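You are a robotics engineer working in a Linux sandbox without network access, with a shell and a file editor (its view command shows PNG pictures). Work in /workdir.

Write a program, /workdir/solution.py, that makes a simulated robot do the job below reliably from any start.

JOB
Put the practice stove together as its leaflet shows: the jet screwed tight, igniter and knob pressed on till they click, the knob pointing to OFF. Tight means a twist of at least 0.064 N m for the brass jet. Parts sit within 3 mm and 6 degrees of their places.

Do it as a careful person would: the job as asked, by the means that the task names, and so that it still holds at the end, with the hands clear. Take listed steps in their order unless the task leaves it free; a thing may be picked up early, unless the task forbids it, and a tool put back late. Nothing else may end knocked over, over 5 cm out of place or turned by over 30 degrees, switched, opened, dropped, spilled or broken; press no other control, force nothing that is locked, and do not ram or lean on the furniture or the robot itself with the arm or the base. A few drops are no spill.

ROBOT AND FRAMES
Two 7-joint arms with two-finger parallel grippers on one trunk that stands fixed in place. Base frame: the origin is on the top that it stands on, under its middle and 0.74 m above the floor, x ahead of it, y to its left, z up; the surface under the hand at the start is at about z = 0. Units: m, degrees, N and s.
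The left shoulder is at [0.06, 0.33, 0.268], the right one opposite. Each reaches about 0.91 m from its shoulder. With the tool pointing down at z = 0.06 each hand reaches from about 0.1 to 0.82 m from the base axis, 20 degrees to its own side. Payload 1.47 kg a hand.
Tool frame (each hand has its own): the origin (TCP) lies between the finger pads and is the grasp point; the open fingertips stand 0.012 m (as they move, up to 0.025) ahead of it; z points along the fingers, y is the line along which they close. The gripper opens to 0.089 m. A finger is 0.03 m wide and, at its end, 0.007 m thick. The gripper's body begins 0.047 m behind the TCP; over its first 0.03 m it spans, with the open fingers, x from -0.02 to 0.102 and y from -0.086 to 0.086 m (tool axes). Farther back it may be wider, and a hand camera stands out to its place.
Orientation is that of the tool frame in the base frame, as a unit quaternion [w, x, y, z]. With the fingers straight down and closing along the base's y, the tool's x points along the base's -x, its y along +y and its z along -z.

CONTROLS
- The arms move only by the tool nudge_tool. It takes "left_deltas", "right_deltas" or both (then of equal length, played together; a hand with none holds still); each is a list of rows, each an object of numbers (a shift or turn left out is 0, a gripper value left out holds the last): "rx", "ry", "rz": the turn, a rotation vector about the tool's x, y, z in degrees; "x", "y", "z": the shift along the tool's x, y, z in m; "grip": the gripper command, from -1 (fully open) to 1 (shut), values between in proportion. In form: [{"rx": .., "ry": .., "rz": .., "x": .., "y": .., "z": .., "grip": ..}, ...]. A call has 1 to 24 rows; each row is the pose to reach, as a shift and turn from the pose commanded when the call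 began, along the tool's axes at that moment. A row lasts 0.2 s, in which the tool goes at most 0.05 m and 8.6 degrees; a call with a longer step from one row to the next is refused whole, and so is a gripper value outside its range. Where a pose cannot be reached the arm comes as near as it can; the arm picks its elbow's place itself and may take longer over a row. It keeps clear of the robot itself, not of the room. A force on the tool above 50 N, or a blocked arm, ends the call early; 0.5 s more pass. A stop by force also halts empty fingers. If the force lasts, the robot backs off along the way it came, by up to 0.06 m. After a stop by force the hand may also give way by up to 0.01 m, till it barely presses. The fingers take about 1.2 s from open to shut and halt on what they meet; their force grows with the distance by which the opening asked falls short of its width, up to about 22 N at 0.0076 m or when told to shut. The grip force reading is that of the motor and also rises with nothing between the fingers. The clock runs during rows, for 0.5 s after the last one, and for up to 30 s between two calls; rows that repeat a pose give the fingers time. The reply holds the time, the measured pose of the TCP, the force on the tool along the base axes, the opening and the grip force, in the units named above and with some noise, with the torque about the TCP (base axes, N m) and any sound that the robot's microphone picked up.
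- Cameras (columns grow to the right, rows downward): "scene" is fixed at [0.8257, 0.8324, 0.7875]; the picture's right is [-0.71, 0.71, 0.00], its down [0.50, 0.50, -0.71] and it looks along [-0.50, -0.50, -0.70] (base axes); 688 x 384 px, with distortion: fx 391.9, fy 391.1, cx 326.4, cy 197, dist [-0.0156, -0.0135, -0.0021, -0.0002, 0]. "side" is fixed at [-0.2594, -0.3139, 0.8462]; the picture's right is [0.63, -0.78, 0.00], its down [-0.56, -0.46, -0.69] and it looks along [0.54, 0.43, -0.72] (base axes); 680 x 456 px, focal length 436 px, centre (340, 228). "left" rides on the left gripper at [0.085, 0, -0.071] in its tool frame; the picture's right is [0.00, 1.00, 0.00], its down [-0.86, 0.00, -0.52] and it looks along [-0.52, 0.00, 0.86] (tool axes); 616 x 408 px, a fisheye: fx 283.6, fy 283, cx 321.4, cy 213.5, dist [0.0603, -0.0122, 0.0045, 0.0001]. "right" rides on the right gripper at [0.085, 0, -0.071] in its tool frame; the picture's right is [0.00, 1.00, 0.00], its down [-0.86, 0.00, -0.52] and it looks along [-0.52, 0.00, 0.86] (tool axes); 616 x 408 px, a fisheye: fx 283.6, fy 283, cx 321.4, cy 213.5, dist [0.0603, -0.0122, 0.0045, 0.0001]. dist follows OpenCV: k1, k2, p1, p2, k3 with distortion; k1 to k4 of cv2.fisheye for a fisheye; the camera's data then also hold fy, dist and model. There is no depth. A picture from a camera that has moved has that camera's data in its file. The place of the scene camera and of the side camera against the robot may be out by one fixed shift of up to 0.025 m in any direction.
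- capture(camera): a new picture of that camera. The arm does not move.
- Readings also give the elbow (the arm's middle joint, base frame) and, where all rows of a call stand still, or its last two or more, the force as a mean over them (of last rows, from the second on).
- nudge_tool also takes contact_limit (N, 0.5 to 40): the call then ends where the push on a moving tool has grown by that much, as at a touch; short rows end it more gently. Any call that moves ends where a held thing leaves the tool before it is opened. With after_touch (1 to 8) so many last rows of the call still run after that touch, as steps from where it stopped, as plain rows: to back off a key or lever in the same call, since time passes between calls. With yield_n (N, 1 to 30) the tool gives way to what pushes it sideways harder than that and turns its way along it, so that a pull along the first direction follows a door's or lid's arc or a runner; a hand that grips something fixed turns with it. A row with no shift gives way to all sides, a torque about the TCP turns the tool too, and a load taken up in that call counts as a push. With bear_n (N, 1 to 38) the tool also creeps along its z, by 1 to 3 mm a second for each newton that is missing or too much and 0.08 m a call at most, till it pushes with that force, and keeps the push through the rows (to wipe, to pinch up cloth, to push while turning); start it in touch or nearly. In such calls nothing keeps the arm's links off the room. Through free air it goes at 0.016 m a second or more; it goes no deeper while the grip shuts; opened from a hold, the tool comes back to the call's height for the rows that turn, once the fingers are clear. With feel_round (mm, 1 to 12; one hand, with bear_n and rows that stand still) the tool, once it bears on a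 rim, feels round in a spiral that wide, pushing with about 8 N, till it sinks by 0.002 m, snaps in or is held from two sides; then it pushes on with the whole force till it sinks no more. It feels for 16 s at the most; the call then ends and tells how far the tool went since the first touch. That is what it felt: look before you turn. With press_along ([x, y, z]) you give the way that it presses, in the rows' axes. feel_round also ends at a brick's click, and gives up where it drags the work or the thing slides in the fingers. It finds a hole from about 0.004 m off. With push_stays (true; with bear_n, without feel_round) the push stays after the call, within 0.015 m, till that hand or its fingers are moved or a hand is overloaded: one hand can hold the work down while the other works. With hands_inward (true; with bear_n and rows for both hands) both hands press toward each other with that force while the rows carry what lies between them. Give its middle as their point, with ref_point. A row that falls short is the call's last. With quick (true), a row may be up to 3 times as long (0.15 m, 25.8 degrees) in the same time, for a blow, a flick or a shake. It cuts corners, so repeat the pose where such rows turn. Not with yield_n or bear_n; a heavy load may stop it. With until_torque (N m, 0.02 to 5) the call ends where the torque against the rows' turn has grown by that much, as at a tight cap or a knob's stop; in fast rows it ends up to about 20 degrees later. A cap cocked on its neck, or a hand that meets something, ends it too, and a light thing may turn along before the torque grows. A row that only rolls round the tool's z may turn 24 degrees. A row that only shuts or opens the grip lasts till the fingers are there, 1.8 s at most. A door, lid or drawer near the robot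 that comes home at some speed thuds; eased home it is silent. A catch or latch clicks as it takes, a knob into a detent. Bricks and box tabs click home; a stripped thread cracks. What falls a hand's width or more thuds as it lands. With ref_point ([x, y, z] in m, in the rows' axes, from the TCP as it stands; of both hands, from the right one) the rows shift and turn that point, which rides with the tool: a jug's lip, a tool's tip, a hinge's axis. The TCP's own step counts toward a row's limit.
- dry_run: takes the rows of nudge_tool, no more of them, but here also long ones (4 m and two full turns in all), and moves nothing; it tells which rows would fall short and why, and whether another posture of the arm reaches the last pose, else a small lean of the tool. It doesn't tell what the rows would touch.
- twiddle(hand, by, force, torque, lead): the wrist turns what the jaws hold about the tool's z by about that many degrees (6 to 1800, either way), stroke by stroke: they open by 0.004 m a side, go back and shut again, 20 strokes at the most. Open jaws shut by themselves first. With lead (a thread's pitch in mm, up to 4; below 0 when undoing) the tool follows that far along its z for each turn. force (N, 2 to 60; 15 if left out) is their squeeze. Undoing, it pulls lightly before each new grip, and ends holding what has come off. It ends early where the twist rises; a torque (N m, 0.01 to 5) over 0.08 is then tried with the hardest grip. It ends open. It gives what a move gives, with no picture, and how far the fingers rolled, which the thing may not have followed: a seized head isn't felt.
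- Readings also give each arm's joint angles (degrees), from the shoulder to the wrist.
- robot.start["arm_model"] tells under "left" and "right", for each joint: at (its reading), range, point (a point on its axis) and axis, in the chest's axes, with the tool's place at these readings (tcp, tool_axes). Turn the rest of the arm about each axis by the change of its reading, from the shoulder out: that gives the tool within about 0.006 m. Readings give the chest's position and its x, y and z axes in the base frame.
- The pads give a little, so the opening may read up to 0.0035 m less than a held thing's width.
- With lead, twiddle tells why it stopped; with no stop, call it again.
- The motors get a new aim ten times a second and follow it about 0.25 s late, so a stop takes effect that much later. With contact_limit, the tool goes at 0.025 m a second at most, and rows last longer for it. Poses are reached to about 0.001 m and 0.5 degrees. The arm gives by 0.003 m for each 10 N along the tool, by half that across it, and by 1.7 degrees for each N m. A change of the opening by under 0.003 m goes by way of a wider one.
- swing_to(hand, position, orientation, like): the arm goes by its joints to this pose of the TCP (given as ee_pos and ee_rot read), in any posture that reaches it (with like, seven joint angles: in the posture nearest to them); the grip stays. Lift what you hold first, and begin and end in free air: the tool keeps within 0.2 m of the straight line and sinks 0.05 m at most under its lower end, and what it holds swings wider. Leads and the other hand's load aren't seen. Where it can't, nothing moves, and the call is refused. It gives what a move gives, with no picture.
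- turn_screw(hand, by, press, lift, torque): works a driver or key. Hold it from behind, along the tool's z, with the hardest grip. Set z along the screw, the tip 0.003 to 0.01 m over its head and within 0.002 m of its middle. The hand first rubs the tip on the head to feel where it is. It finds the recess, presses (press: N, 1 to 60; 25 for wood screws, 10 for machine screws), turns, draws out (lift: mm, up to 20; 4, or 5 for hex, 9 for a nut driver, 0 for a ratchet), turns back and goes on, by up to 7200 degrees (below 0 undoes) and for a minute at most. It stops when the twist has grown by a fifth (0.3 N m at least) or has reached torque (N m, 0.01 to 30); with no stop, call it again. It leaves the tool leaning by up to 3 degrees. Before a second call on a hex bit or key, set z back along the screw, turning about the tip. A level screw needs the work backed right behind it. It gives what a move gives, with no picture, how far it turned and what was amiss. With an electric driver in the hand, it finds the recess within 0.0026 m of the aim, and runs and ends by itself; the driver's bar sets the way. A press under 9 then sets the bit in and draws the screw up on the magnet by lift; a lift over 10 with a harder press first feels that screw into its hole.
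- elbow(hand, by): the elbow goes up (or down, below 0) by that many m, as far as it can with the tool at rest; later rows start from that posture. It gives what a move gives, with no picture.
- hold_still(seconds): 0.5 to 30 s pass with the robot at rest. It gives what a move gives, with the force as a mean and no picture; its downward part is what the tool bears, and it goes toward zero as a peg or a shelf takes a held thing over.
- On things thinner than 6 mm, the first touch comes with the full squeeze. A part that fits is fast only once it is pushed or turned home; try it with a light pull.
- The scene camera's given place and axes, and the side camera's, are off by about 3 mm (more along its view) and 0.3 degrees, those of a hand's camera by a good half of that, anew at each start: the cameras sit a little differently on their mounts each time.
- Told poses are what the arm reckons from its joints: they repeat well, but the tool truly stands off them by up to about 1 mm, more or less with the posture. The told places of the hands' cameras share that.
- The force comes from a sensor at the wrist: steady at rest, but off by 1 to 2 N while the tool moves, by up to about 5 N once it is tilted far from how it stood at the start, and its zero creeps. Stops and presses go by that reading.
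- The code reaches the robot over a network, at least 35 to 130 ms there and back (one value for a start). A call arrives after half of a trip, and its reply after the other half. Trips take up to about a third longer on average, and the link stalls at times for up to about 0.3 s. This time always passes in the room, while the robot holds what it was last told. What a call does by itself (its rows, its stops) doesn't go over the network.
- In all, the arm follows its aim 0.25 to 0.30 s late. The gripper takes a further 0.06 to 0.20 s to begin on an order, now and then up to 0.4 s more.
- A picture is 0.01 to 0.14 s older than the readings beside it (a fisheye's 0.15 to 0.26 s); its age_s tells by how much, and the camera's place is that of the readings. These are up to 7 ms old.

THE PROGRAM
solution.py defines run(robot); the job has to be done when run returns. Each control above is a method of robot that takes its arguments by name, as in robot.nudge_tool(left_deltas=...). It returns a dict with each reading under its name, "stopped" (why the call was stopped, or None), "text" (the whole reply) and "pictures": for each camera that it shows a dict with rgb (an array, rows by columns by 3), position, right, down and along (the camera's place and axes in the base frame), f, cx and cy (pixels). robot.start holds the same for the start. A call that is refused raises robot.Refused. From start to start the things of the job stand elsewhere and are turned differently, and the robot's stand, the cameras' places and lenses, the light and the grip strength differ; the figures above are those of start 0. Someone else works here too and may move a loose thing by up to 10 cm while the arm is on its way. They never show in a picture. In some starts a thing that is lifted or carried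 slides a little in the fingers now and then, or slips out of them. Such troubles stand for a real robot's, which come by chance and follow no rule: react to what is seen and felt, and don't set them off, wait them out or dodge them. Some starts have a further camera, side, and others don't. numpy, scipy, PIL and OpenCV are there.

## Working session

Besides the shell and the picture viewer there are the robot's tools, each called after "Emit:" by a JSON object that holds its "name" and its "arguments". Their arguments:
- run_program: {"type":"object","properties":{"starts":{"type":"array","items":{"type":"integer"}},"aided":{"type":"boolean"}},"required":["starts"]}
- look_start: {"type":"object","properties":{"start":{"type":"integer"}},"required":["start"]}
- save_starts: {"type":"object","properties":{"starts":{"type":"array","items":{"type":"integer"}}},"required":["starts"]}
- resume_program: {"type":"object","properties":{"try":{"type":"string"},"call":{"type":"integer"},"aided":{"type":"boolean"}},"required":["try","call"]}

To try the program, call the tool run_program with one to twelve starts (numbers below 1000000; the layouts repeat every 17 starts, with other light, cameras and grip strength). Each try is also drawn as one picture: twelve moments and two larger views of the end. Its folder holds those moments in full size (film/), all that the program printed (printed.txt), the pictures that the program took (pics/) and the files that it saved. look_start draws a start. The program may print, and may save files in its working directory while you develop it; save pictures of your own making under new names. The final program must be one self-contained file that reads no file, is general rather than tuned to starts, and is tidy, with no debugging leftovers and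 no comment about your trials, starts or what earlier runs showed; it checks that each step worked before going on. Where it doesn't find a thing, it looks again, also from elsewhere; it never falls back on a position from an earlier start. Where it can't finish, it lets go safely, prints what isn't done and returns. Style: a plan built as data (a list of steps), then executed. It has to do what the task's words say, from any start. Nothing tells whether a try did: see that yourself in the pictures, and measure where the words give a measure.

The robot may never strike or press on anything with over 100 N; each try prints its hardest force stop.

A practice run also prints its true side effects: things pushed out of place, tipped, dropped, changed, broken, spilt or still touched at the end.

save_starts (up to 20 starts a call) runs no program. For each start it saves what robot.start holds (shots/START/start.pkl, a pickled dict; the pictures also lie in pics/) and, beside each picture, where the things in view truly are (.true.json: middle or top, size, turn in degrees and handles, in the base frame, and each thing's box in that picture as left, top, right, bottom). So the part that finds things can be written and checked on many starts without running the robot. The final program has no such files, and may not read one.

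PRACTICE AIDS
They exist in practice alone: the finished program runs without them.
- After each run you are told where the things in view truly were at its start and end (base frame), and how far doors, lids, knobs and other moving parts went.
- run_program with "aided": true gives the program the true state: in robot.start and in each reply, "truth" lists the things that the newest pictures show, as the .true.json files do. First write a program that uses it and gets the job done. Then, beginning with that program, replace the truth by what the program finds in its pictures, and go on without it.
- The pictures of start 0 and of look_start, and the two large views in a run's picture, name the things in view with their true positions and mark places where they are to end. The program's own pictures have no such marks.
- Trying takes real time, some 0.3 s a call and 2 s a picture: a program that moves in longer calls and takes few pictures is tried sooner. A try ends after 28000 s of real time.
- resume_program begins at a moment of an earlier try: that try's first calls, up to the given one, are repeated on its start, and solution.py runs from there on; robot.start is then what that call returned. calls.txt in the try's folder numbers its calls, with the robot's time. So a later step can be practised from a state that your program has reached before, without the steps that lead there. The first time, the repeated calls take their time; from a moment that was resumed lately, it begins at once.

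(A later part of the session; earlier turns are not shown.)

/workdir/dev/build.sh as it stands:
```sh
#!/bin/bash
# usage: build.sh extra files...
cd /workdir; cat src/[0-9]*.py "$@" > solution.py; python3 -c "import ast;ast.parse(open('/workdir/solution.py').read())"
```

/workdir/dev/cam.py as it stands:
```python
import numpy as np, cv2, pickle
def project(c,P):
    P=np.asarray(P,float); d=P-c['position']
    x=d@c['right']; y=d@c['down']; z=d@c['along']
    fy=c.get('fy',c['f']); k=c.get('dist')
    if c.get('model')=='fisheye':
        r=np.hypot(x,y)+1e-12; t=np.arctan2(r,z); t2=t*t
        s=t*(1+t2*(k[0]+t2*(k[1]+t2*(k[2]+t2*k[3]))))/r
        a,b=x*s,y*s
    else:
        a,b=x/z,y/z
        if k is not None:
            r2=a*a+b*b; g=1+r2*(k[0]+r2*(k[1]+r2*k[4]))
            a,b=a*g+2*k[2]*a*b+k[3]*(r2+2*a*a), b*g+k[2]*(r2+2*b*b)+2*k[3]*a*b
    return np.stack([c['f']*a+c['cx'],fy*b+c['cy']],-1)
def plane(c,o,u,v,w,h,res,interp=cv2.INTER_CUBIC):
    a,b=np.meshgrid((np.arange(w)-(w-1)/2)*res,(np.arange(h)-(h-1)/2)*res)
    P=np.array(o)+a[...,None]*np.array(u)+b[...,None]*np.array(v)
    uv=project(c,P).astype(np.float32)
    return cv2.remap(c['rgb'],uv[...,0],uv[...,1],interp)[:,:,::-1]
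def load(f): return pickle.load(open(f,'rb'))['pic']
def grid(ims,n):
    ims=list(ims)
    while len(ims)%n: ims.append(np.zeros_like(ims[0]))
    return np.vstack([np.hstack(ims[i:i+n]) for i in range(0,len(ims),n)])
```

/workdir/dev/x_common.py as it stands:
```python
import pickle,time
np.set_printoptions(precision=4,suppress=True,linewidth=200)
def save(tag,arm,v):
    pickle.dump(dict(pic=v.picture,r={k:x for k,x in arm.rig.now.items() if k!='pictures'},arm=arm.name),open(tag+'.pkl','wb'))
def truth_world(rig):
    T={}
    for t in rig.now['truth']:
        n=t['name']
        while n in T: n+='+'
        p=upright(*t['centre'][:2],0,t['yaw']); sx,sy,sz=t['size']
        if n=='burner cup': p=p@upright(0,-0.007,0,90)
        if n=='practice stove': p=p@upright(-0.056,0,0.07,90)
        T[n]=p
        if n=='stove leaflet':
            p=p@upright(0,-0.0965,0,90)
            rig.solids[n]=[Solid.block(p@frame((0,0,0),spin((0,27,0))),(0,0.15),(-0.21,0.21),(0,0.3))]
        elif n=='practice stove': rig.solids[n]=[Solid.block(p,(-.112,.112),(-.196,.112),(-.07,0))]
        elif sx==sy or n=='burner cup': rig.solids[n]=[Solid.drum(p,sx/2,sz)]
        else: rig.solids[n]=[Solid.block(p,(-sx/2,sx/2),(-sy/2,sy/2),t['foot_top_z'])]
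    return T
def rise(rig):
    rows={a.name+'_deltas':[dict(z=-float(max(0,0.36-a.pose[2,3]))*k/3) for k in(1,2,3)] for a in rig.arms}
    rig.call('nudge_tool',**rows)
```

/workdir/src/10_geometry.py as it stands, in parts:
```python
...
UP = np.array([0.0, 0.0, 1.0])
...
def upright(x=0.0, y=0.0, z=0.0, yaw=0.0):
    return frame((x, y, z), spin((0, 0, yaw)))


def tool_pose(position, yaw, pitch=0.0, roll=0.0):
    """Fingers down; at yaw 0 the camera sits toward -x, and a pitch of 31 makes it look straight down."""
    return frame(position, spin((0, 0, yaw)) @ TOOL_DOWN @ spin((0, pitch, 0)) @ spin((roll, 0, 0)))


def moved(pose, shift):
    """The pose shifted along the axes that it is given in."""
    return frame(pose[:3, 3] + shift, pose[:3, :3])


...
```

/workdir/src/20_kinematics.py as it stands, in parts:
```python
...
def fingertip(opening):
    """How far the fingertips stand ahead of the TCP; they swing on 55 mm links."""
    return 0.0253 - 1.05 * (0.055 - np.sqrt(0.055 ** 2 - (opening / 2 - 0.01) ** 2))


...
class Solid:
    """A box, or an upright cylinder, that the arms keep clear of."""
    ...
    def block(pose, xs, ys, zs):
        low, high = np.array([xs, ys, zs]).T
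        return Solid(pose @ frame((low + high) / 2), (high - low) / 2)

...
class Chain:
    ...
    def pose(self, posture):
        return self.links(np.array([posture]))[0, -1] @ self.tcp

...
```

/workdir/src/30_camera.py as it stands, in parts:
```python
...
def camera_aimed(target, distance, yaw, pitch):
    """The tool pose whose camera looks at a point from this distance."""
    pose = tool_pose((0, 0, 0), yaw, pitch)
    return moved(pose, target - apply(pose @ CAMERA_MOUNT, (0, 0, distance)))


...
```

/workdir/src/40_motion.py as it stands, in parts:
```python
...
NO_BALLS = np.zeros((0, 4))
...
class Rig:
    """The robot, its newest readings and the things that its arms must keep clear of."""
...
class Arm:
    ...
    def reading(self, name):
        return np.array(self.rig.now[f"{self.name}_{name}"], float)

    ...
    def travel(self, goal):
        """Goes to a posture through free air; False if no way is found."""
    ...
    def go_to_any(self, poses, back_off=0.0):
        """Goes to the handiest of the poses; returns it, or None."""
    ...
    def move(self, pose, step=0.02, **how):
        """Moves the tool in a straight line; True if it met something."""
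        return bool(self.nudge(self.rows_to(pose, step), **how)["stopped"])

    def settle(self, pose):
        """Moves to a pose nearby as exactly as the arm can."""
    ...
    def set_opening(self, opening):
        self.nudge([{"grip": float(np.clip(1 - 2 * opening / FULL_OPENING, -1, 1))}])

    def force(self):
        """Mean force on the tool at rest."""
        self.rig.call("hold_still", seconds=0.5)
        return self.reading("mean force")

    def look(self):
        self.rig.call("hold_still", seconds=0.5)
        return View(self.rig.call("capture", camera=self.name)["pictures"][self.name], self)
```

Emit:
{"name": "run_program", "arguments": {"starts": [10], "aided": true}}

```text
start 10: the program ran to its end; ended at 572 s after 439 calls; force stops 1, the hardest at 56 N; side effects: none; picture: runs/007_start10/film.png
truly, at the start (base frame, m): drip ring middle [0.543, 0.405, 0.007], turned 154.0 degrees; burner cup middle [0.262, 0.228, 0.018], turned -127.0 degrees; brass flame ring middle [0.233, 0.45, 0.009], turned -126.0 degrees; flame ring cover middle [0.353, -0.406, 0.006], turned -147.0 degrees; brass crown middle [0.564, -0.506, 0.011], turned -1.0 degrees; crown cap middle [0.151, -0.039, 0.007], turned 114.0 degrees; pan prong middle [0.52, -0.281, 0.044], turned 180.0 degrees; pan prong middle [0.52, -0.331, 0.044], turned 180.0 degrees; pan prong middle [0.52, -0.381, 0.044], turned 180.0 degrees; pan prong middle [0.519, -0.431, 0.044], turned 180.0 degrees; brass jet middle [0.353, 0.333, 0.008], turned -153.0 degrees; spark igniter middle [0.426, 0.18, 0.017], turned 46.0 degrees; stove knob middle [0.41, -0.26, 0.014], turned -175.0 degrees; stove leaflet middle [0.602, -0.017, 0.133], turned -83.0 degrees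; practice stove middle [0.32, -0.025, 0.047], turned -90.0 degrees; prong holder middle [0.513, -0.356, 0.018], turned -90.0 degrees
truly, at the end (base frame, m): drip ring middle [0.543, 0.404, 0.007], turned 155.0 degrees; burner cup middle [0.263, 0.228, 0.018], turned -127.0 degrees; brass flame ring middle [0.235, 0.45, 0.009], turned -125.0 degrees; flame ring cover middle [0.352, -0.408, 0.006], turned -148.0 degrees; brass crown middle [0.564, -0.506, 0.011], turned -1.0 degrees; crown cap middle [0.151, -0.039, 0.007], turned 114.0 degrees; pan prong middle [0.521, -0.28, 0.025], turned -179.0 degrees; pan prong middle [0.518, -0.33, 0.044], turned -180.0 degrees; pan prong middle [0.519, -0.38, 0.044], turned -180.0 degrees; pan prong middle [0.519, -0.43, 0.044], turned -180.0 degrees; brass jet middle [0.354, 0.332, 0.008], turned -153.0 degrees; spark igniter middle [0.426, 0.179, 0.017], turned 46.0 degrees; stove knob middle [0.414, -0.26, 0.014], turned -174.0 degrees; prong holder middle [0.512, -0.355, 0.018], turned -90.0 degrees; stove leaflet middle [0.602, -0.017, 0.133], turned -83.0 degrees; practice stove middle [0.32, -0.025, 0.047], turned -90.0 degrees
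brass jet hit False [-0.     -0.     -0.0004]
  grip 0.016 27.9 [ 0.13 -0.01 -0.24] [ 0.14  0.14 -0.3 ]
  lifted 0.016 [-0.09  0.25  0.02] [-0.05 -0.02  0.  ]
spark igniter hit False [-0.0009 -0.0004  0.0001]
  grip 0.0129 28.1 [0.   0.14 0.03] [-0.14  0.18  0.11]
  lifted 0.0129 [ 0.18  0.26 -0.07] [-0.04  0.03  0.  ]
drip ring hit False [ 0.0003  0.0004 -0.0007]
  grip 0.0043 26.2 [ 0.1   0.04 -0.21] [ 0.07  0.01 -0.08]
drip ring trouble the part slipped out of the fingers 159.5
burner cup hit False [ 0.0002 -0.0005 -0.0003]
  grip 0.0265 27.9 [0.   0.18 0.  ] [-0.04  0.09  0.19]
  lifted 0.0265 [-0.17 -0.18 -1.66] [-0.02 -0.03  0.  ]
brass flame ring hit False [ 0.      0.0003 -0.0005]
  grip 0.0191 27.7 [-0.31 -0.13 -0.05] [-0.22  0.   -0.03]
brass flame ring trouble the part slipped out of the fingers 264.8
flame ring cover hit False [-0.0002  0.0003  0.0001]
  grip 0.0269 28.6 [ 0.01 -0.06  0.25] [ 0.1  -0.28  2.48]
  lifted 0.0269 [-0.06 -0.05 -1.35] [-0.01  0.02 -0.03]
brass crown hit False [-0.0002 -0.0002 -0.0007]
  grip 0.0402 28.0 [ 0.01 -0.05  0.14] [-0.04 -0.01  0.42]
  lifted 0.0402 [-0.13  0.08 -0.92] [ 0.    0.   -0.01]
crown cap hit False [-0.0003 -0.     -0.0003]
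  grip 0.0429 27.4 [-0.04 -0.1   0.09] [0.09 0.03 0.21]
  lifted 0.0429 [ 0.18 -0.01 -0.48] [0.01 0.   0.  ]
stove knob hit True [-0.0002 -0.0002 -0.0149]
stove knob trouble the right arm does not reach its aim 504.5
pan prong hit False [ 0.0004 -0.0002  0.0001]
  grip 0.0101 27.9 [-0.08 -0.22  0.04] [ 0.02 -0.23  0.15]
  lifted 0.0101 [-0.1   0.06 -1.64] [0.03 0.   0.  ]
```

```bash
cd /workdir/runs/007_start10; cat > /workdir/dev/show_parts.py <<'EOF'
import sys; sys.path.insert(0,'/workdir/dev')
from cam import *
import os
rows=[]
for n,s in [('brass_jet',36),('spark_igniter',50),('brass_crown',70),('crown_cap',70),('flame_ring_cover',140),('burner_cup',150)]:
    ims=[]
    for f in['v0','v1','pre','down','held','side0','side1']:
        if not os.path.exists(f'{n}_{f}.pkl'): ims.append(np.zeros((260,260,3),np.uint8)); continue
        d=pickle.load(open(f'{n}_{f}.pkl','rb')); c=d['pic']
        u,v=(321,213) if f[0]in'vs' else (321,220) if f=='pre' else (321,262)
        if 'side' in f: u,v=project(c,np.array(d['r'][('left' if d['arm']=='right' else 'right')+'_ee_pos'])-[0,0,0.025])
        im=cv2.getRectSubPix(c['rgb'],(2*s,2*s),(float(u),float(v)))[::-1,::-1,::-1]
        ims.append(cv2.convertScaleAbs(cv2.resize(im,(260,260),interpolation=cv2.INTER_CUBIC),alpha=1.4))
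    rows.append(np.hstack(ims))
cv2.imwrite('/workdir/v/a.png',np.vstack(rows))
ims=[cv2.rotate(load(f+'.pkl')['rgb'][:,:,::-1],cv2.ROTATE_180) for f in ['drip_ring_v1','drip_ring_down','brass_flame_ring_v1','brass_flame_ring_down','stove_knob_pre','pan_prong_held']]
cv2.imwrite('/workdir/v/b.png',grid(ims,3))
EOF
python3 /workdir/dev/show_parts.py; awk '$2>150 && $2<162 || $2>255 && $2<267' calls.txt
```

```text
114 150.2 s nudge_tool
115 151.0 s nudge_tool
116 151.8 s nudge_tool
117 152.6 s nudge_tool
118 153.7 s hold_still
119 154.7 s hold_still
120 154.8 s capture
121 156.2 s nudge_tool
122 157.2 s hold_still
123 158.8 s nudge_tool
124 159.5 s nudge_tool
125 161.1 s nudge_tool
195 255.4 s nudge_tool
196 256.2 s nudge_tool
197 257.0 s nudge_tool
198 257.9 s nudge_tool
199 259.1 s hold_still
200 260.2 s hold_still
201 260.2 s capture
202 261.4 s nudge_tool
203 262.5 s hold_still
204 264.1 s nudge_tool
205 264.8 s nudge_tool
206 266.4 s nudge_tool
```

View /workdir/v/a.png

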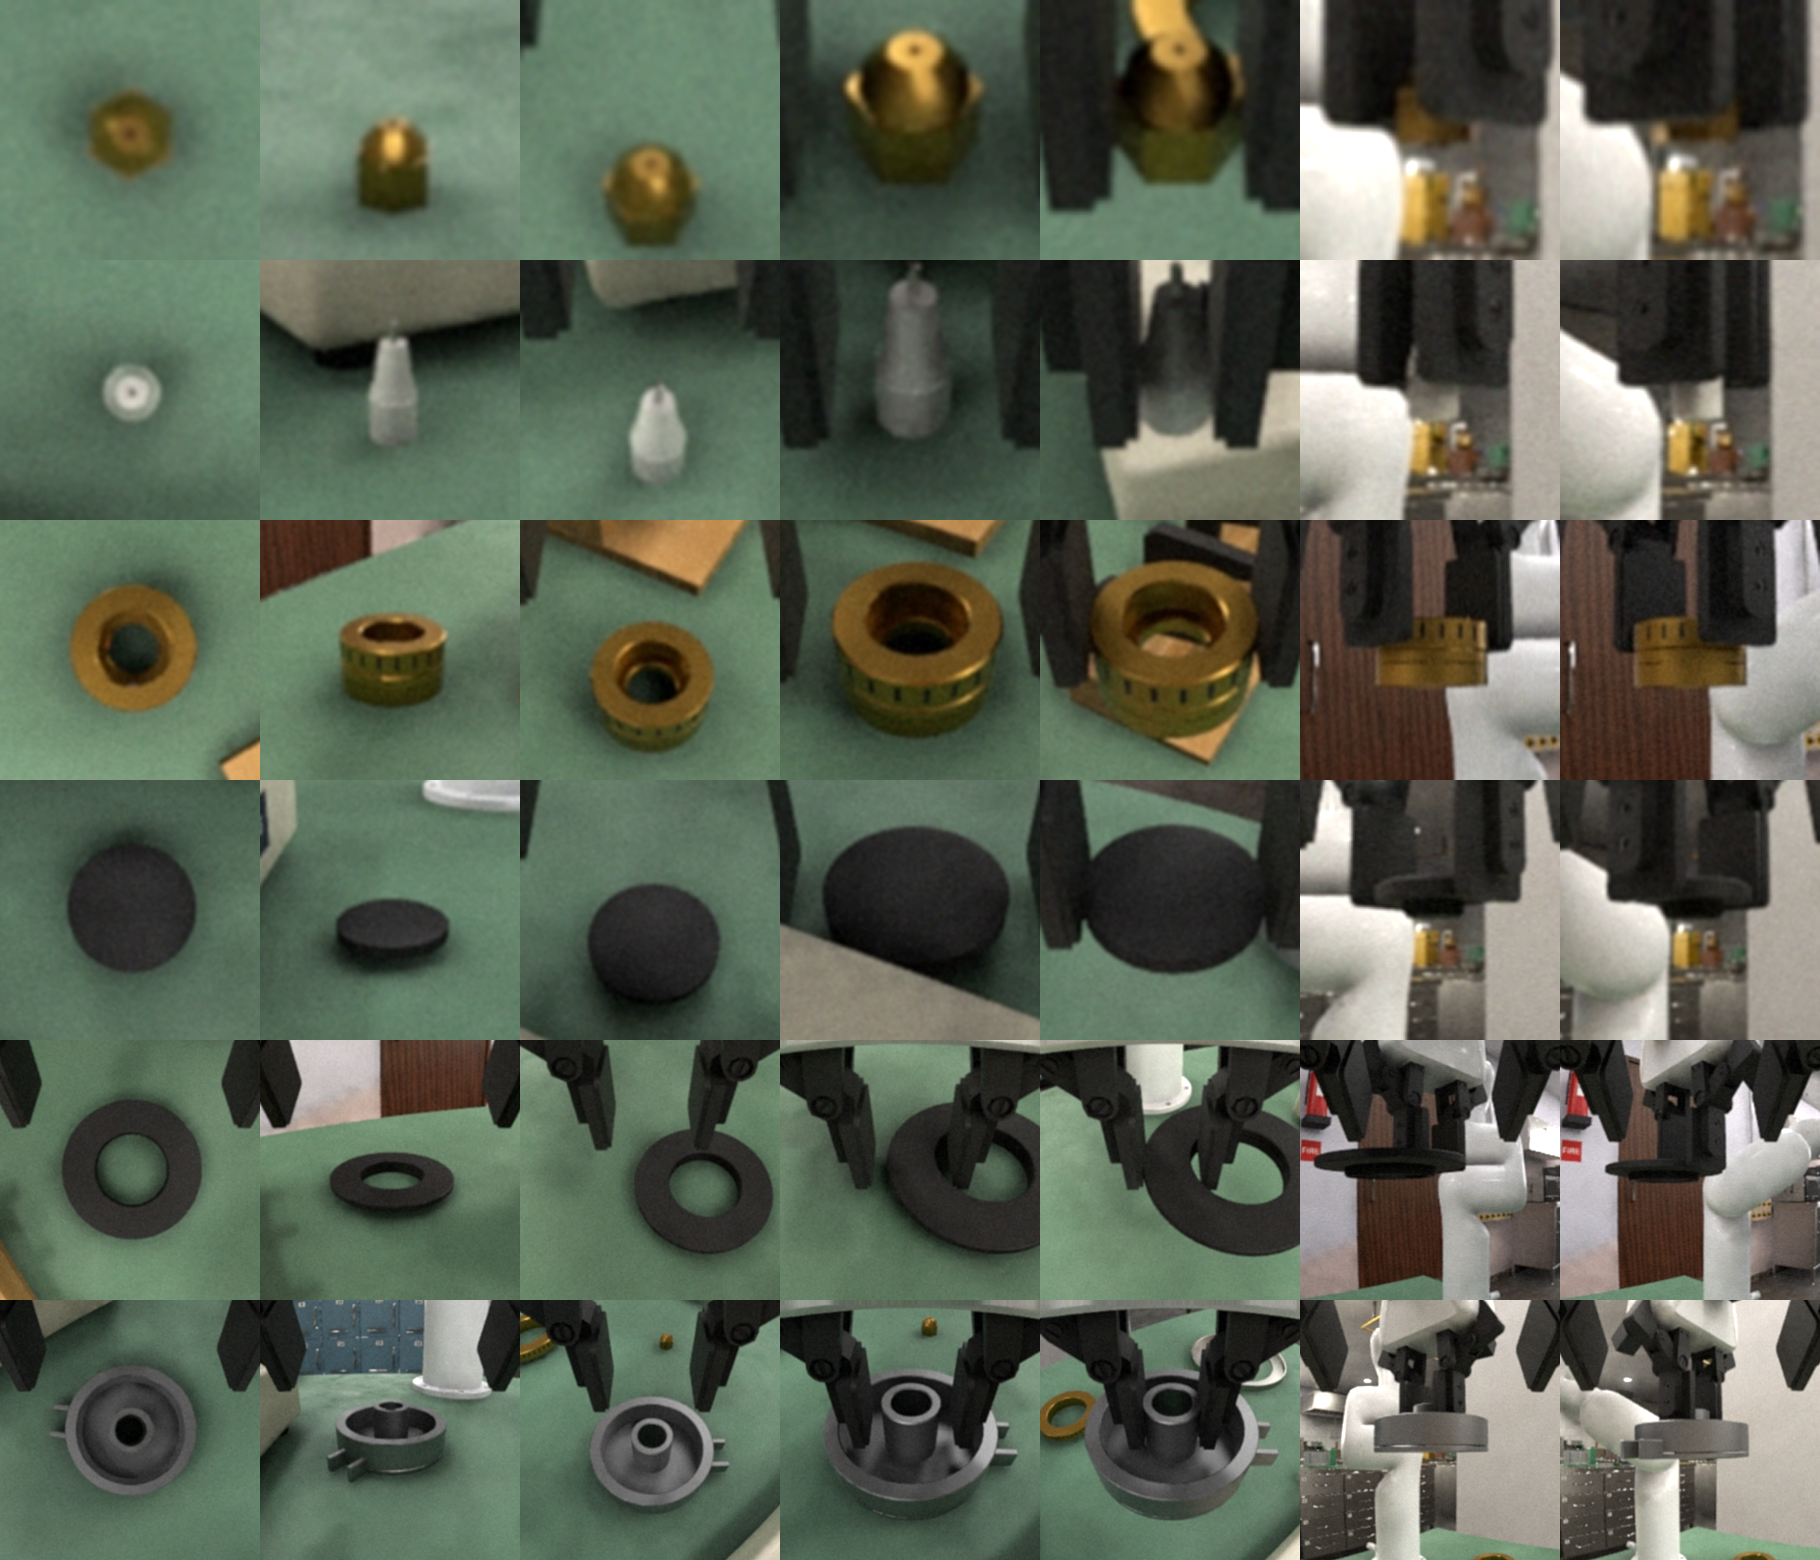

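View /workdir/v/b.png

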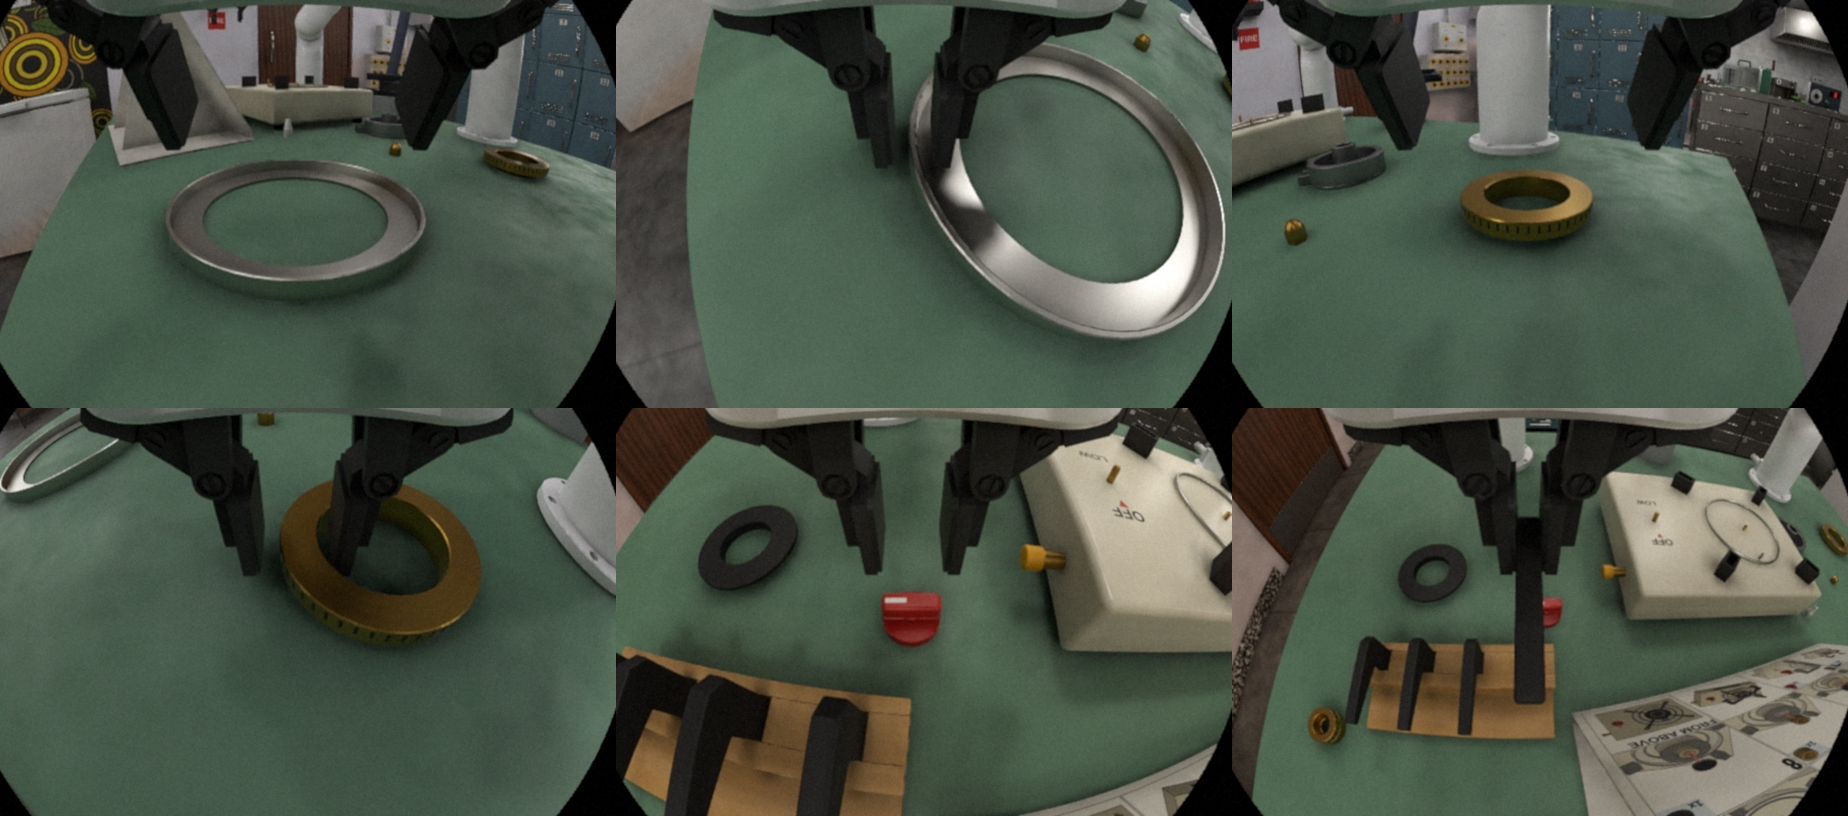

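```bash
cd /workdir; cat > dev/x_rings.py <<'EOF'
def run(robot):
    rig=Rig(robot); L,R=rig.arms; T=truth_world(rig); rise(rig); arm=L
    k=0
    for n,off,w,zt in[('drip ring',0.087,0.0043,0.005),('drip ring',0.087,0.0043,0.0032),('drip ring',0.0765,0.025,0.0005),('brass flame ring',0.0365,0.019,0.008),('brass flame ring',0.0365,0.019,0.003)]:
        k+=1; tag=f'r{k}'; P=upright(*[t['centre'] for t in rig.now['truth'] if t['name']==n][0][:2]) if k>1 and any(t['name']==n for t in rig.now['truth']) else T[n]
        rig.solids.pop(n,None); arm.set_opening(w+0.012)
        gs=[upright(*P[:3,3],y)@tool_pose((0,off,zt+fingertip(w)),0) for y in range(0,360,30)]
        g=arm.go_to_any(gs,0.08)
        arm.move(moved(g,0.02*UP)); arm.settle(moved(g,0.02*UP)); hit=arm.move(g,step=0.004,contact_limit=4); print(n,zt,'hit',hit,(inv(g)@arm.pose)[:3,3])
        f0=arm.force(); t0=arm.reading('torque'); arm.set_opening(0); print('  grip',arm.opening,arm.reading('gripper_force'),arm.force()-f0); g=arm.pose
        try:
            for z in(0.004,0.01,0.02,0.03,0.045,0.06):
                arm.move(moved(g,z*UP),step=0.005); f=arm.force()-f0; print('   ',z,arm.opening,f,g[:3,:3].T@(arm.reading('torque')-t0)); save(f'{tag}_{z}',arm,arm.look())
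                print('        ',[(t['centre'],t['tilt']) for t in rig.now['truth'] if t['name']==n])
            arm.move(moved(g,0.002*UP),step=0.005,contact_limit=5)
        except Trouble as e: print('  trouble',e)
        arm.set_opening(w+0.012); arm.move(moved(g,0.12*UP)); arm.look()
EOF
dev/build.sh dev/x_common.py dev/x_rings.py
```

```text
(no output)
```

Emit:
{"name": "run_program", "arguments": {"starts": [10], "aided": true}}

```text
start 10: the program ran to its end; ended at 200 s after 198 calls; force stops 0; side effects: none; picture: runs/008_start10/film.png
truly, at the start (base frame, m): drip ring middle [0.543, 0.405, 0.007], turned 154.0 degrees; burner cup middle [0.262, 0.228, 0.018], turned -127.0 degrees; brass flame ring middle [0.233, 0.45, 0.009], turned -126.0 degrees; flame ring cover middle [0.353, -0.406, 0.006], turned -147.0 degrees; brass crown middle [0.564, -0.506, 0.011], turned -1.0 degrees; crown cap middle [0.151, -0.039, 0.007], turned 114.0 degrees; pan prong middle [0.52, -0.281, 0.044], turned 180.0 degrees; pan prong middle [0.52, -0.331, 0.044], turned 180.0 degrees; pan prong middle [0.52, -0.381, 0.044], turned 180.0 degrees; pan prong middle [0.519, -0.431, 0.044], turned 180.0 degrees; brass jet middle [0.353, 0.333, 0.008], turned -153.0 degrees; spark igniter middle [0.426, 0.18, 0.017], turned 46.0 degrees; stove knob middle [0.41, -0.26, 0.014], turned -175.0 degrees; stove leaflet middle [0.602, -0.017, 0.133], turned -83.0 degrees; practice stove middle [0.32, -0.025, 0.047], turned -90.0 degrees; prong holder middle [0.513, -0.356, 0.018], turned -90.0 degrees
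truly, at the end (base frame, m): drip ring middle [0.554, 0.4, 0.007], turned 149.0 degrees; burner cup middle [0.262, 0.228, 0.018], turned -127.0 degrees; brass flame ring middle [0.233, 0.45, 0.009], turned -126.0 degrees; flame ring cover middle [0.353, -0.406, 0.006], turned -147.0 degrees; brass crown middle [0.564, -0.506, 0.011], turned -1.0 degrees; crown cap middle [0.151, -0.039, 0.007], turned 114.0 degrees; pan prong middle [0.52, -0.281, 0.044], turned 180.0 degrees; pan prong middle [0.52, -0.331, 0.044], turned 180.0 degrees; pan prong middle [0.52, -0.381, 0.044], turned 180.0 degrees; pan prong middle [0.519, -0.431, 0.044], turned 180.0 degrees; brass jet middle [0.353, 0.333, 0.008], turned -153.0 degrees; spark igniter middle [0.426, 0.18, 0.017], turned 46.0 degrees; stove knob middle [0.41, -0.26, 0.014], turned -175.0 degrees; prong holder middle [0.513, -0.356, 0.018], turned -90.0 degrees
([0.543, 0.402, 0.017], 1)]
    0.02 0.0035 [-0.43  0.69 -2.76] [-0.06   -0.0299 -0.01  ]
         [([0.543, 0.401, 0.027], 0)]
    0.03 0.0035 [-0.01  0.81 -2.78] [-0.12   -0.0298 -0.0101]
         [([0.543, 0.402, 0.036], 1)]
    0.045 0.0035 [-0.19  0.63 -2.7 ] [-0.09   -0.0299 -0.0201]
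         [([0.542, 0.402, 0.051], 1)]
    0.06 0.0035 [-0.15  0.67 -2.73] [-0.1    -0.0199 -0.0101]
         [([0.543, 0.402, 0.067], 0)]
drip ring 0.0005 hit False [ 0.0003 -0.0005 -0.0003]
  grip 0.0027 25.2 [-0.17 -0.61  3.25]
    0.004 0.0027 [ 0.01  0.14 -0.35] [-0.0299  0.0201  0.0001]
         [([0.553, 0.4, 0.009], 0)]
    0.01 0.0027 [-0.09 -0.01 -0.35] [-0.0201  0.     -0.0099]
         [([0.553, 0.4, 0.016], 1)]
    0.02 0.0027 [-0.01  0.03 -0.28] [-0.07    0.0102  0.0004]
         [([0.553, 0.4, 0.027], 0)]
    0.03 0.0027 [-0.02  0.14 -0.28] [-0.03    0.0001  0.0002]
         [([0.554, 0.399, 0.036], 1)]
    0.045 0.0027 [ 0.29 -0.05 -0.31] [-0.0801 -0.0198  0.0005]
         [([0.552, 0.4, 0.05], 1)]
    0.06 0.0027 [ 0.1   0.07 -0.47] [-0.0601  0.0001 -0.0197]
         [([0.553, 0.4, 0.066], 0)]
brass flame ring 0.008 hit False [-0.0001 -0.0004  0.0004]
  grip 0.0191 27.9 [0.04 0.09 0.29]
    0.004 0.0191 [-0.11  0.1  -2.01] [-0.0701 -0.0095 -0.0097]
         [([0.234, 0.45, 0.013], 0)]
    0.01 0.0191 [-0.15  0.11 -2.3 ] [-0.1     0.0007  0.0004]
         [([0.233, 0.449, 0.019], 0)]
    0.02 0.0191 [-0.14 -0.09 -1.92] [-0.0597  0.0404  0.0002]
         [([0.234, 0.45, 0.029], 0)]
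    0.03 0.0191 [-0.14 -0.06 -2.14] [-0.04    0.0003 -0.0098]
         [([0.233, 0.45, 0.039], 0)]
    0.045 0.0191 [-0.39 -0.21 -1.91] [-0.0798  0.0206  0.0103]
         [([0.233, 0.45, 0.054], 0)]
    0.06 0.0191 [ 0.16 -0.1  -2.15] [ 0.0001  0.01   -0.    ]
         [([0.234, 0.449, 0.069], 0)]
brass flame ring 0.003 hit False [ 0.0002 -0.     -0.0006]
  grip 0.0199 27.6 [ 0.25 -0.16  0.48]
    0.004 0.0199 [-0.31  0.16 -1.87] [-0.1253 -0.0036  0.0099]
         [([0.234, 0.451, 0.012], 0)]
    0.01 0.0199 [-0.01 -0.14 -1.87] [-0.1058  0.0425 -0.0002]
         [([0.234, 0.45, 0.02], 0)]
    0.02 0.0199 [-0.01 -0.04 -2.14] [-0.1008  0.0339  0.0098]
         [([0.234, 0.45, 0.029], 0)]
    0.03 0.0199 [-0.01  0.14 -2.11] [-0.0634  0.0094  0.0099]
         [([0.233, 0.45, 0.039], 0)]
    0.045 0.0199 [-0.04 -0.1  -2.09] [-0.1181  0.0238  0.0098]
         [([0.234, 0.451, 0.054], 1)]
    0.06 0.0199 [-0.22  0.16 -1.97] [-0.1065 -0.0158  0.01  ]
         [([0.233, 0.45, 0.069], 0)]
```

```bash
cd /workdir; head -20 runs/008_start10/printed.txt; sed -n 112,126p runs/007_start10/calls.txt | tr '\n' ';'
```

```text
drip ring 0.005 hit False [ 0.0005  0.0002 -0.0002]
  grip 0.0039 26.0 [ 0.   -0.04  0.03]
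    0.004 0.0039 [ 0.05 -0.25 -0.47] [-0.0601 -0.0198  0.0005]
         [([0.543, 0.404, 0.01], 1)]
    0.01 0.0039 [-0.1  -0.14 -0.48] [-0.04   -0.0198  0.0104]
         [([0.543, 0.404, 0.016], 1)]
    0.02 0.0039 [ 0.16 -0.14 -0.32] [-0.0601 -0.0398  0.0006]
         [([0.543, 0.404, 0.026], 1)]
    0.03 0.0039 [ 0.3  -0.25 -0.7 ] [-0.09   -0.0297  0.0108]
         [([0.543, 0.403, 0.035], 1)]
    0.045 0.0039 [-0.03  0.21 -0.62] [-0.0499  0.0102  0.0103]
         [([0.543, 0.404, 0.05], 1)]
    0.06 0.0039 [ 0.2  -0.06 -0.48] [-0.0601 -0.0198  0.0005]
         [([0.544, 0.404, 0.066], 1)]
drip ring 0.0032 hit False [-0.0001 -0.0008 -0.0002]
  grip 0.0035 25.7 [-0.17  0.63 -2.08]
    0.004 0.0035 [-0.15  0.66 -3.12] [-0.09   -0.0199 -0.0101]
         [([0.542, 0.401, 0.01], 0)]
    0.01 0.0035 [-0.11  0.75 -2.71] [-0.09   -0.0199 -0.0001]
         [([0.543, 0.402, 0.017], 1)]
112 147.4 s capture;113 148.4 s nudge_tool;114 150.2 s nudge_tool;115 151.0 s nudge_tool;116 151.8 s nudge_tool;117 152.6 s nudge_tool;118 153.7 s hold_still;119 154.7 s hold_still;120 154.8 s capture;121 156.2 s nudge_tool;122 157.2 s hold_still;123 158.8 s nudge_tool;124 159.5 s nudge_tool;125 161.1 s nudge_tool;126 162.7 s nudge_tool;
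```

```bash
cd /workdir; cat > dev/x_rings.py <<'EOF'
def run(robot):
    rig=Rig(robot); L,R=rig.arms; T=truth_world(rig); rise(rig); arm=L
    def tr(n):
        arm.look(); return [(t['centre'],t['tilt']) for t in rig.now['truth'] if t['name']==n][0]
    for n,off,w,zt in[('drip ring',0.087,0.0043,0.005),('brass flame ring',0.0365,0.019,0.008)]:
      P=T[n]
      for step in(0.02,0.01,0.02,0.03):
        rig.solids.pop(n,None); arm.set_opening(w+0.012)
        gs=[upright(*P[:3,3],y)@tool_pose((0,off,zt+fingertip(w)),0) for y in range(0,360,30)]
        g=arm.go_to_any(gs,0.08)
        arm.move(moved(g,0.02*UP)); arm.settle(moved(g,0.02*UP)); hit=arm.move(g,step=0.004,contact_limit=4)
        arm.set_opening(0); print(n,step,hit,'grip',arm.opening,arm.reading('gripper_force'),rig.now['clock']); g=arm.pose
        try:
            arm.move(moved(g,0.02*UP),step=0.005)
            arm.move(moved(g,0.14*UP),step=step); print('   up',arm.opening,tr(n))
            q=arm.posture; q2=q+[0,0,0,0,0,0,40]; arm.load=NO_BALLS; arm.travel(q2); print('   turned',arm.opening,tr(n)); arm.travel(q); print('   back',arm.opening,tr(n))
            arm.move(moved(g,0.02*UP),step=0.01); arm.move(moved(g,0.001*UP),step=0.005,contact_limit=5)
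        except Trouble as e: print('  trouble',e,arm.opening,arm.pose[2,3]-g[2,3],rig.now['text'][-300:],tr(n))
        arm.set_opening(w+0.012); arm.move(moved(g,0.12*UP)); P=upright(*tr(n)[0][:2])
EOF
dev/build.sh dev/x_common.py dev/x_rings.py
```

```text
(no output)
```

Emit:
{"name": "run_program", "arguments": {"starts": [10], "aided": true}}

```text
start 10: the program ran to its end; ended at 208 s after 180 calls; force stops 0; side effects: none; picture: runs/009_start10/film.png
truly, at the start (base frame, m): drip ring middle [0.543, 0.405, 0.007], turned 154.0 degrees; burner cup middle [0.262, 0.228, 0.018], turned -127.0 degrees; brass flame ring middle [0.233, 0.45, 0.009], turned -126.0 degrees; flame ring cover middle [0.353, -0.406, 0.006], turned -147.0 degrees; brass crown middle [0.564, -0.506, 0.011], turned -1.0 degrees; crown cap middle [0.151, -0.039, 0.007], turned 114.0 degrees; pan prong middle [0.52, -0.281, 0.044], turned 180.0 degrees; pan prong middle [0.52, -0.331, 0.044], turned 180.0 degrees; pan prong middle [0.52, -0.381, 0.044], turned 180.0 degrees; pan prong middle [0.519, -0.431, 0.044], turned 180.0 degrees; brass jet middle [0.353, 0.333, 0.008], turned -153.0 degrees; spark igniter middle [0.426, 0.18, 0.017], turned 46.0 degrees; stove knob middle [0.41, -0.26, 0.014], turned -175.0 degrees; stove leaflet middle [0.602, -0.017, 0.133], turned -83.0 degrees; practice stove middle [0.32, -0.025, 0.047], turned -90.0 degrees; prong holder middle [0.513, -0.356, 0.018], turned -90.0 degrees
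truly, at the end (base frame, m): drip ring middle [0.538, 0.427, 0.007], turned 169.0 degrees; burner cup middle [0.262, 0.228, 0.018], turned -127.0 degrees; brass flame ring middle [0.27, 0.505, 0.009], turned -133.0 degrees; flame ring cover middle [0.353, -0.406, 0.006], turned -147.0 degrees; brass crown middle [0.564, -0.506, 0.011], turned -1.0 degrees; crown cap middle [0.151, -0.039, 0.007], turned 114.0 degrees; pan prong middle [0.52, -0.281, 0.044], turned 180.0 degrees; pan prong middle [0.52, -0.331, 0.044], turned 180.0 degrees; pan prong middle [0.52, -0.381, 0.044], turned 180.0 degrees; pan prong middle [0.519, -0.431, 0.044], turned 180.0 degrees; brass jet middle [0.353, 0.333, 0.008], turned -153.0 degrees; spark igniter middle [0.426, 0.18, 0.017], turned 46.0 degrees; stove knob middle [0.41, -0.26, 0.014], turned -175.0 degrees; prong holder middle [0.513, -0.356, 0.018], turned -90.0 degrees
drip ring 0.02 False grip 0.0039 25.7 19.5
   up 0.0039 ([0.543, 0.403, 0.145], 1)
   turned 0.0039 ([0.523, 0.459, 0.145], 1)
   back 0.0 ([0.539, 0.43, 0.007], 0)
  trouble the part slipped out of the fingers 0.0 0.1395 ow: [-0.044, -0.262, 0.5389]
left joints allow a turn about the tool's z of: [80.0, -280.0]
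chest position: [-0.0002, 0.0002, 0.2679]
chest axes: [[1.0, 0.0, 0.0], [0.0, 1.0, 0.0], [0.0, 0.0, 1.0]]
stopped in row 1 (left hand): the held thing left the tool; the commanded pose is now the measured one ([0.539, 0.43, 0.007], 0)
drip ring 0.01 False grip 0.0016 24.0 43.0
  trouble the part slipped out of the fingers 0.0 0.08779999999999999 ow: [-0.044, -0.262, 0.5389]
left joints allow a turn about the tool's z of: [70.0, -280.0]
chest position: [-0.0002, 0.0002, 0.2679]
chest axes: [[1.0, 0.0, 0.0], [0.0, 1.0, 0.0], [0.0, 0.0, 1.0]]
stopped in row 9 (left hand): the held thing left the tool; the commanded pose is now the measured one ([0.537, 0.427, 0.007], 0)
drip ring 0.02 False grip 0.0012 23.9 59.9
   up 0.0012 ([0.536, 0.427, 0.145], 2)
   turned 0.0012 ([0.516, 0.482, 0.144], 2)
   back 0.0012 ([0.536, 0.427, 0.144], 2)
drip ring 0.03 False grip 0.0012 24.4 87.7
   up 0.0012 ([0.537, 0.428, 0.145], 1)
   turned 0.0012 ([0.516, 0.483, 0.144], 1)
   back 0.0012 ([0.536, 0.428, 0.144], 1)
brass flame ring 0.02 False grip 0.0191 27.7 117.4
   up 0.0187 ([0.233, 0.45, 0.145], 1)
   turned 0.0187 ([0.242, 0.427, 0.145], 1)
   back 0.0187 ([0.233, 0.45, 0.145], 1)
brass flame ring 0.01 False grip 0.0195 28.2 145.1
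  trouble the part slipped out of the fingers 0.0 0.10720000000000002 : [-0.044, -0.262, 0.5389]
left joints allow a turn about the tool's z of: [320.0, -140.0]
chest position: [-0.0002, 0.0002, 0.2679]
chest axes: [[1.0, 0.0, 0.0], [0.0, 1.0, 0.0], [0.0, 0.0, 1.0]]
stopped in row 11 (left hand): the held thing left the tool; the commanded pose is now the measured one ([0.268, 0.504, 0.009], 0)
brass flame ring 0.02 False grip 0.0199 27.2 162.5
   up 0.0199 ([0.269, 0.504, 0.149], 0)
   turned 0.0199 ([0.287, 0.488, 0.148], 0)
   back 0.0199 ([0.268, 0.504, 0.149], 0)
brass flame ring 0.03 False grip 0.0199 27.6 189.5
   up 0.0199 ([0.269, 0.504, 0.149], 0)
   turned 0.0199 ([0.288, 0.488, 0.149], 1)
   back 0.0195 ([0.27, 0.504, 0.149], 0)
```

```bash
cd /workdir; cat > dev/x_survey.py <<'EOF'
def run(robot):
    rig=Rig(robot); T=truth_world(rig); sol=rig.solids
    pickle.dump(dict(robot.start),open('start.pkl','wb'))
    rise(rig)
    for arm in rig.arms:
        rig.solids={'unknown':[Solid.block(upright(),(0.4,1),(-1,1),(0,0.28))]}
        for k,(x,y) in enumerate([(0.2,0.52),(0.5,0.42),(0.46,0.12),(0.2,0.1)]):
            z=0.46 if x>0.3 else 0.42
            p=arm.go_to_any([camera_aimed(np.array([x,y*arm.side,0]),z,yaw,31) for yaw in range(0,360,30)])
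            save(f'sv_{arm.name}{k}',arm,arm.look())
        rig.solids=sol
        c=T['practice stove'][:3,3]; b=np.degrees(np.arctan2(*(c-arm.chain.shoulder)[1::-1]))
        for k,(dy,h,w) in enumerate([(-110,0.14,0.089),(0,0.14,0.04),(110,0.14,0.01),(110,0.06,0.089)]):
            arm.set_opening(w)
            p=arm.go_to_any([tool_pose(c+h*UP,b+180+dy)])
            save(f'cal_{arm.name}{k}',arm,arm.look())
        arm.move(moved(arm.pose,0.2*UP),step=0.04)
EOF
dev/build.sh dev/x_common.py dev/x_survey.py
```

```text
(no output)
```

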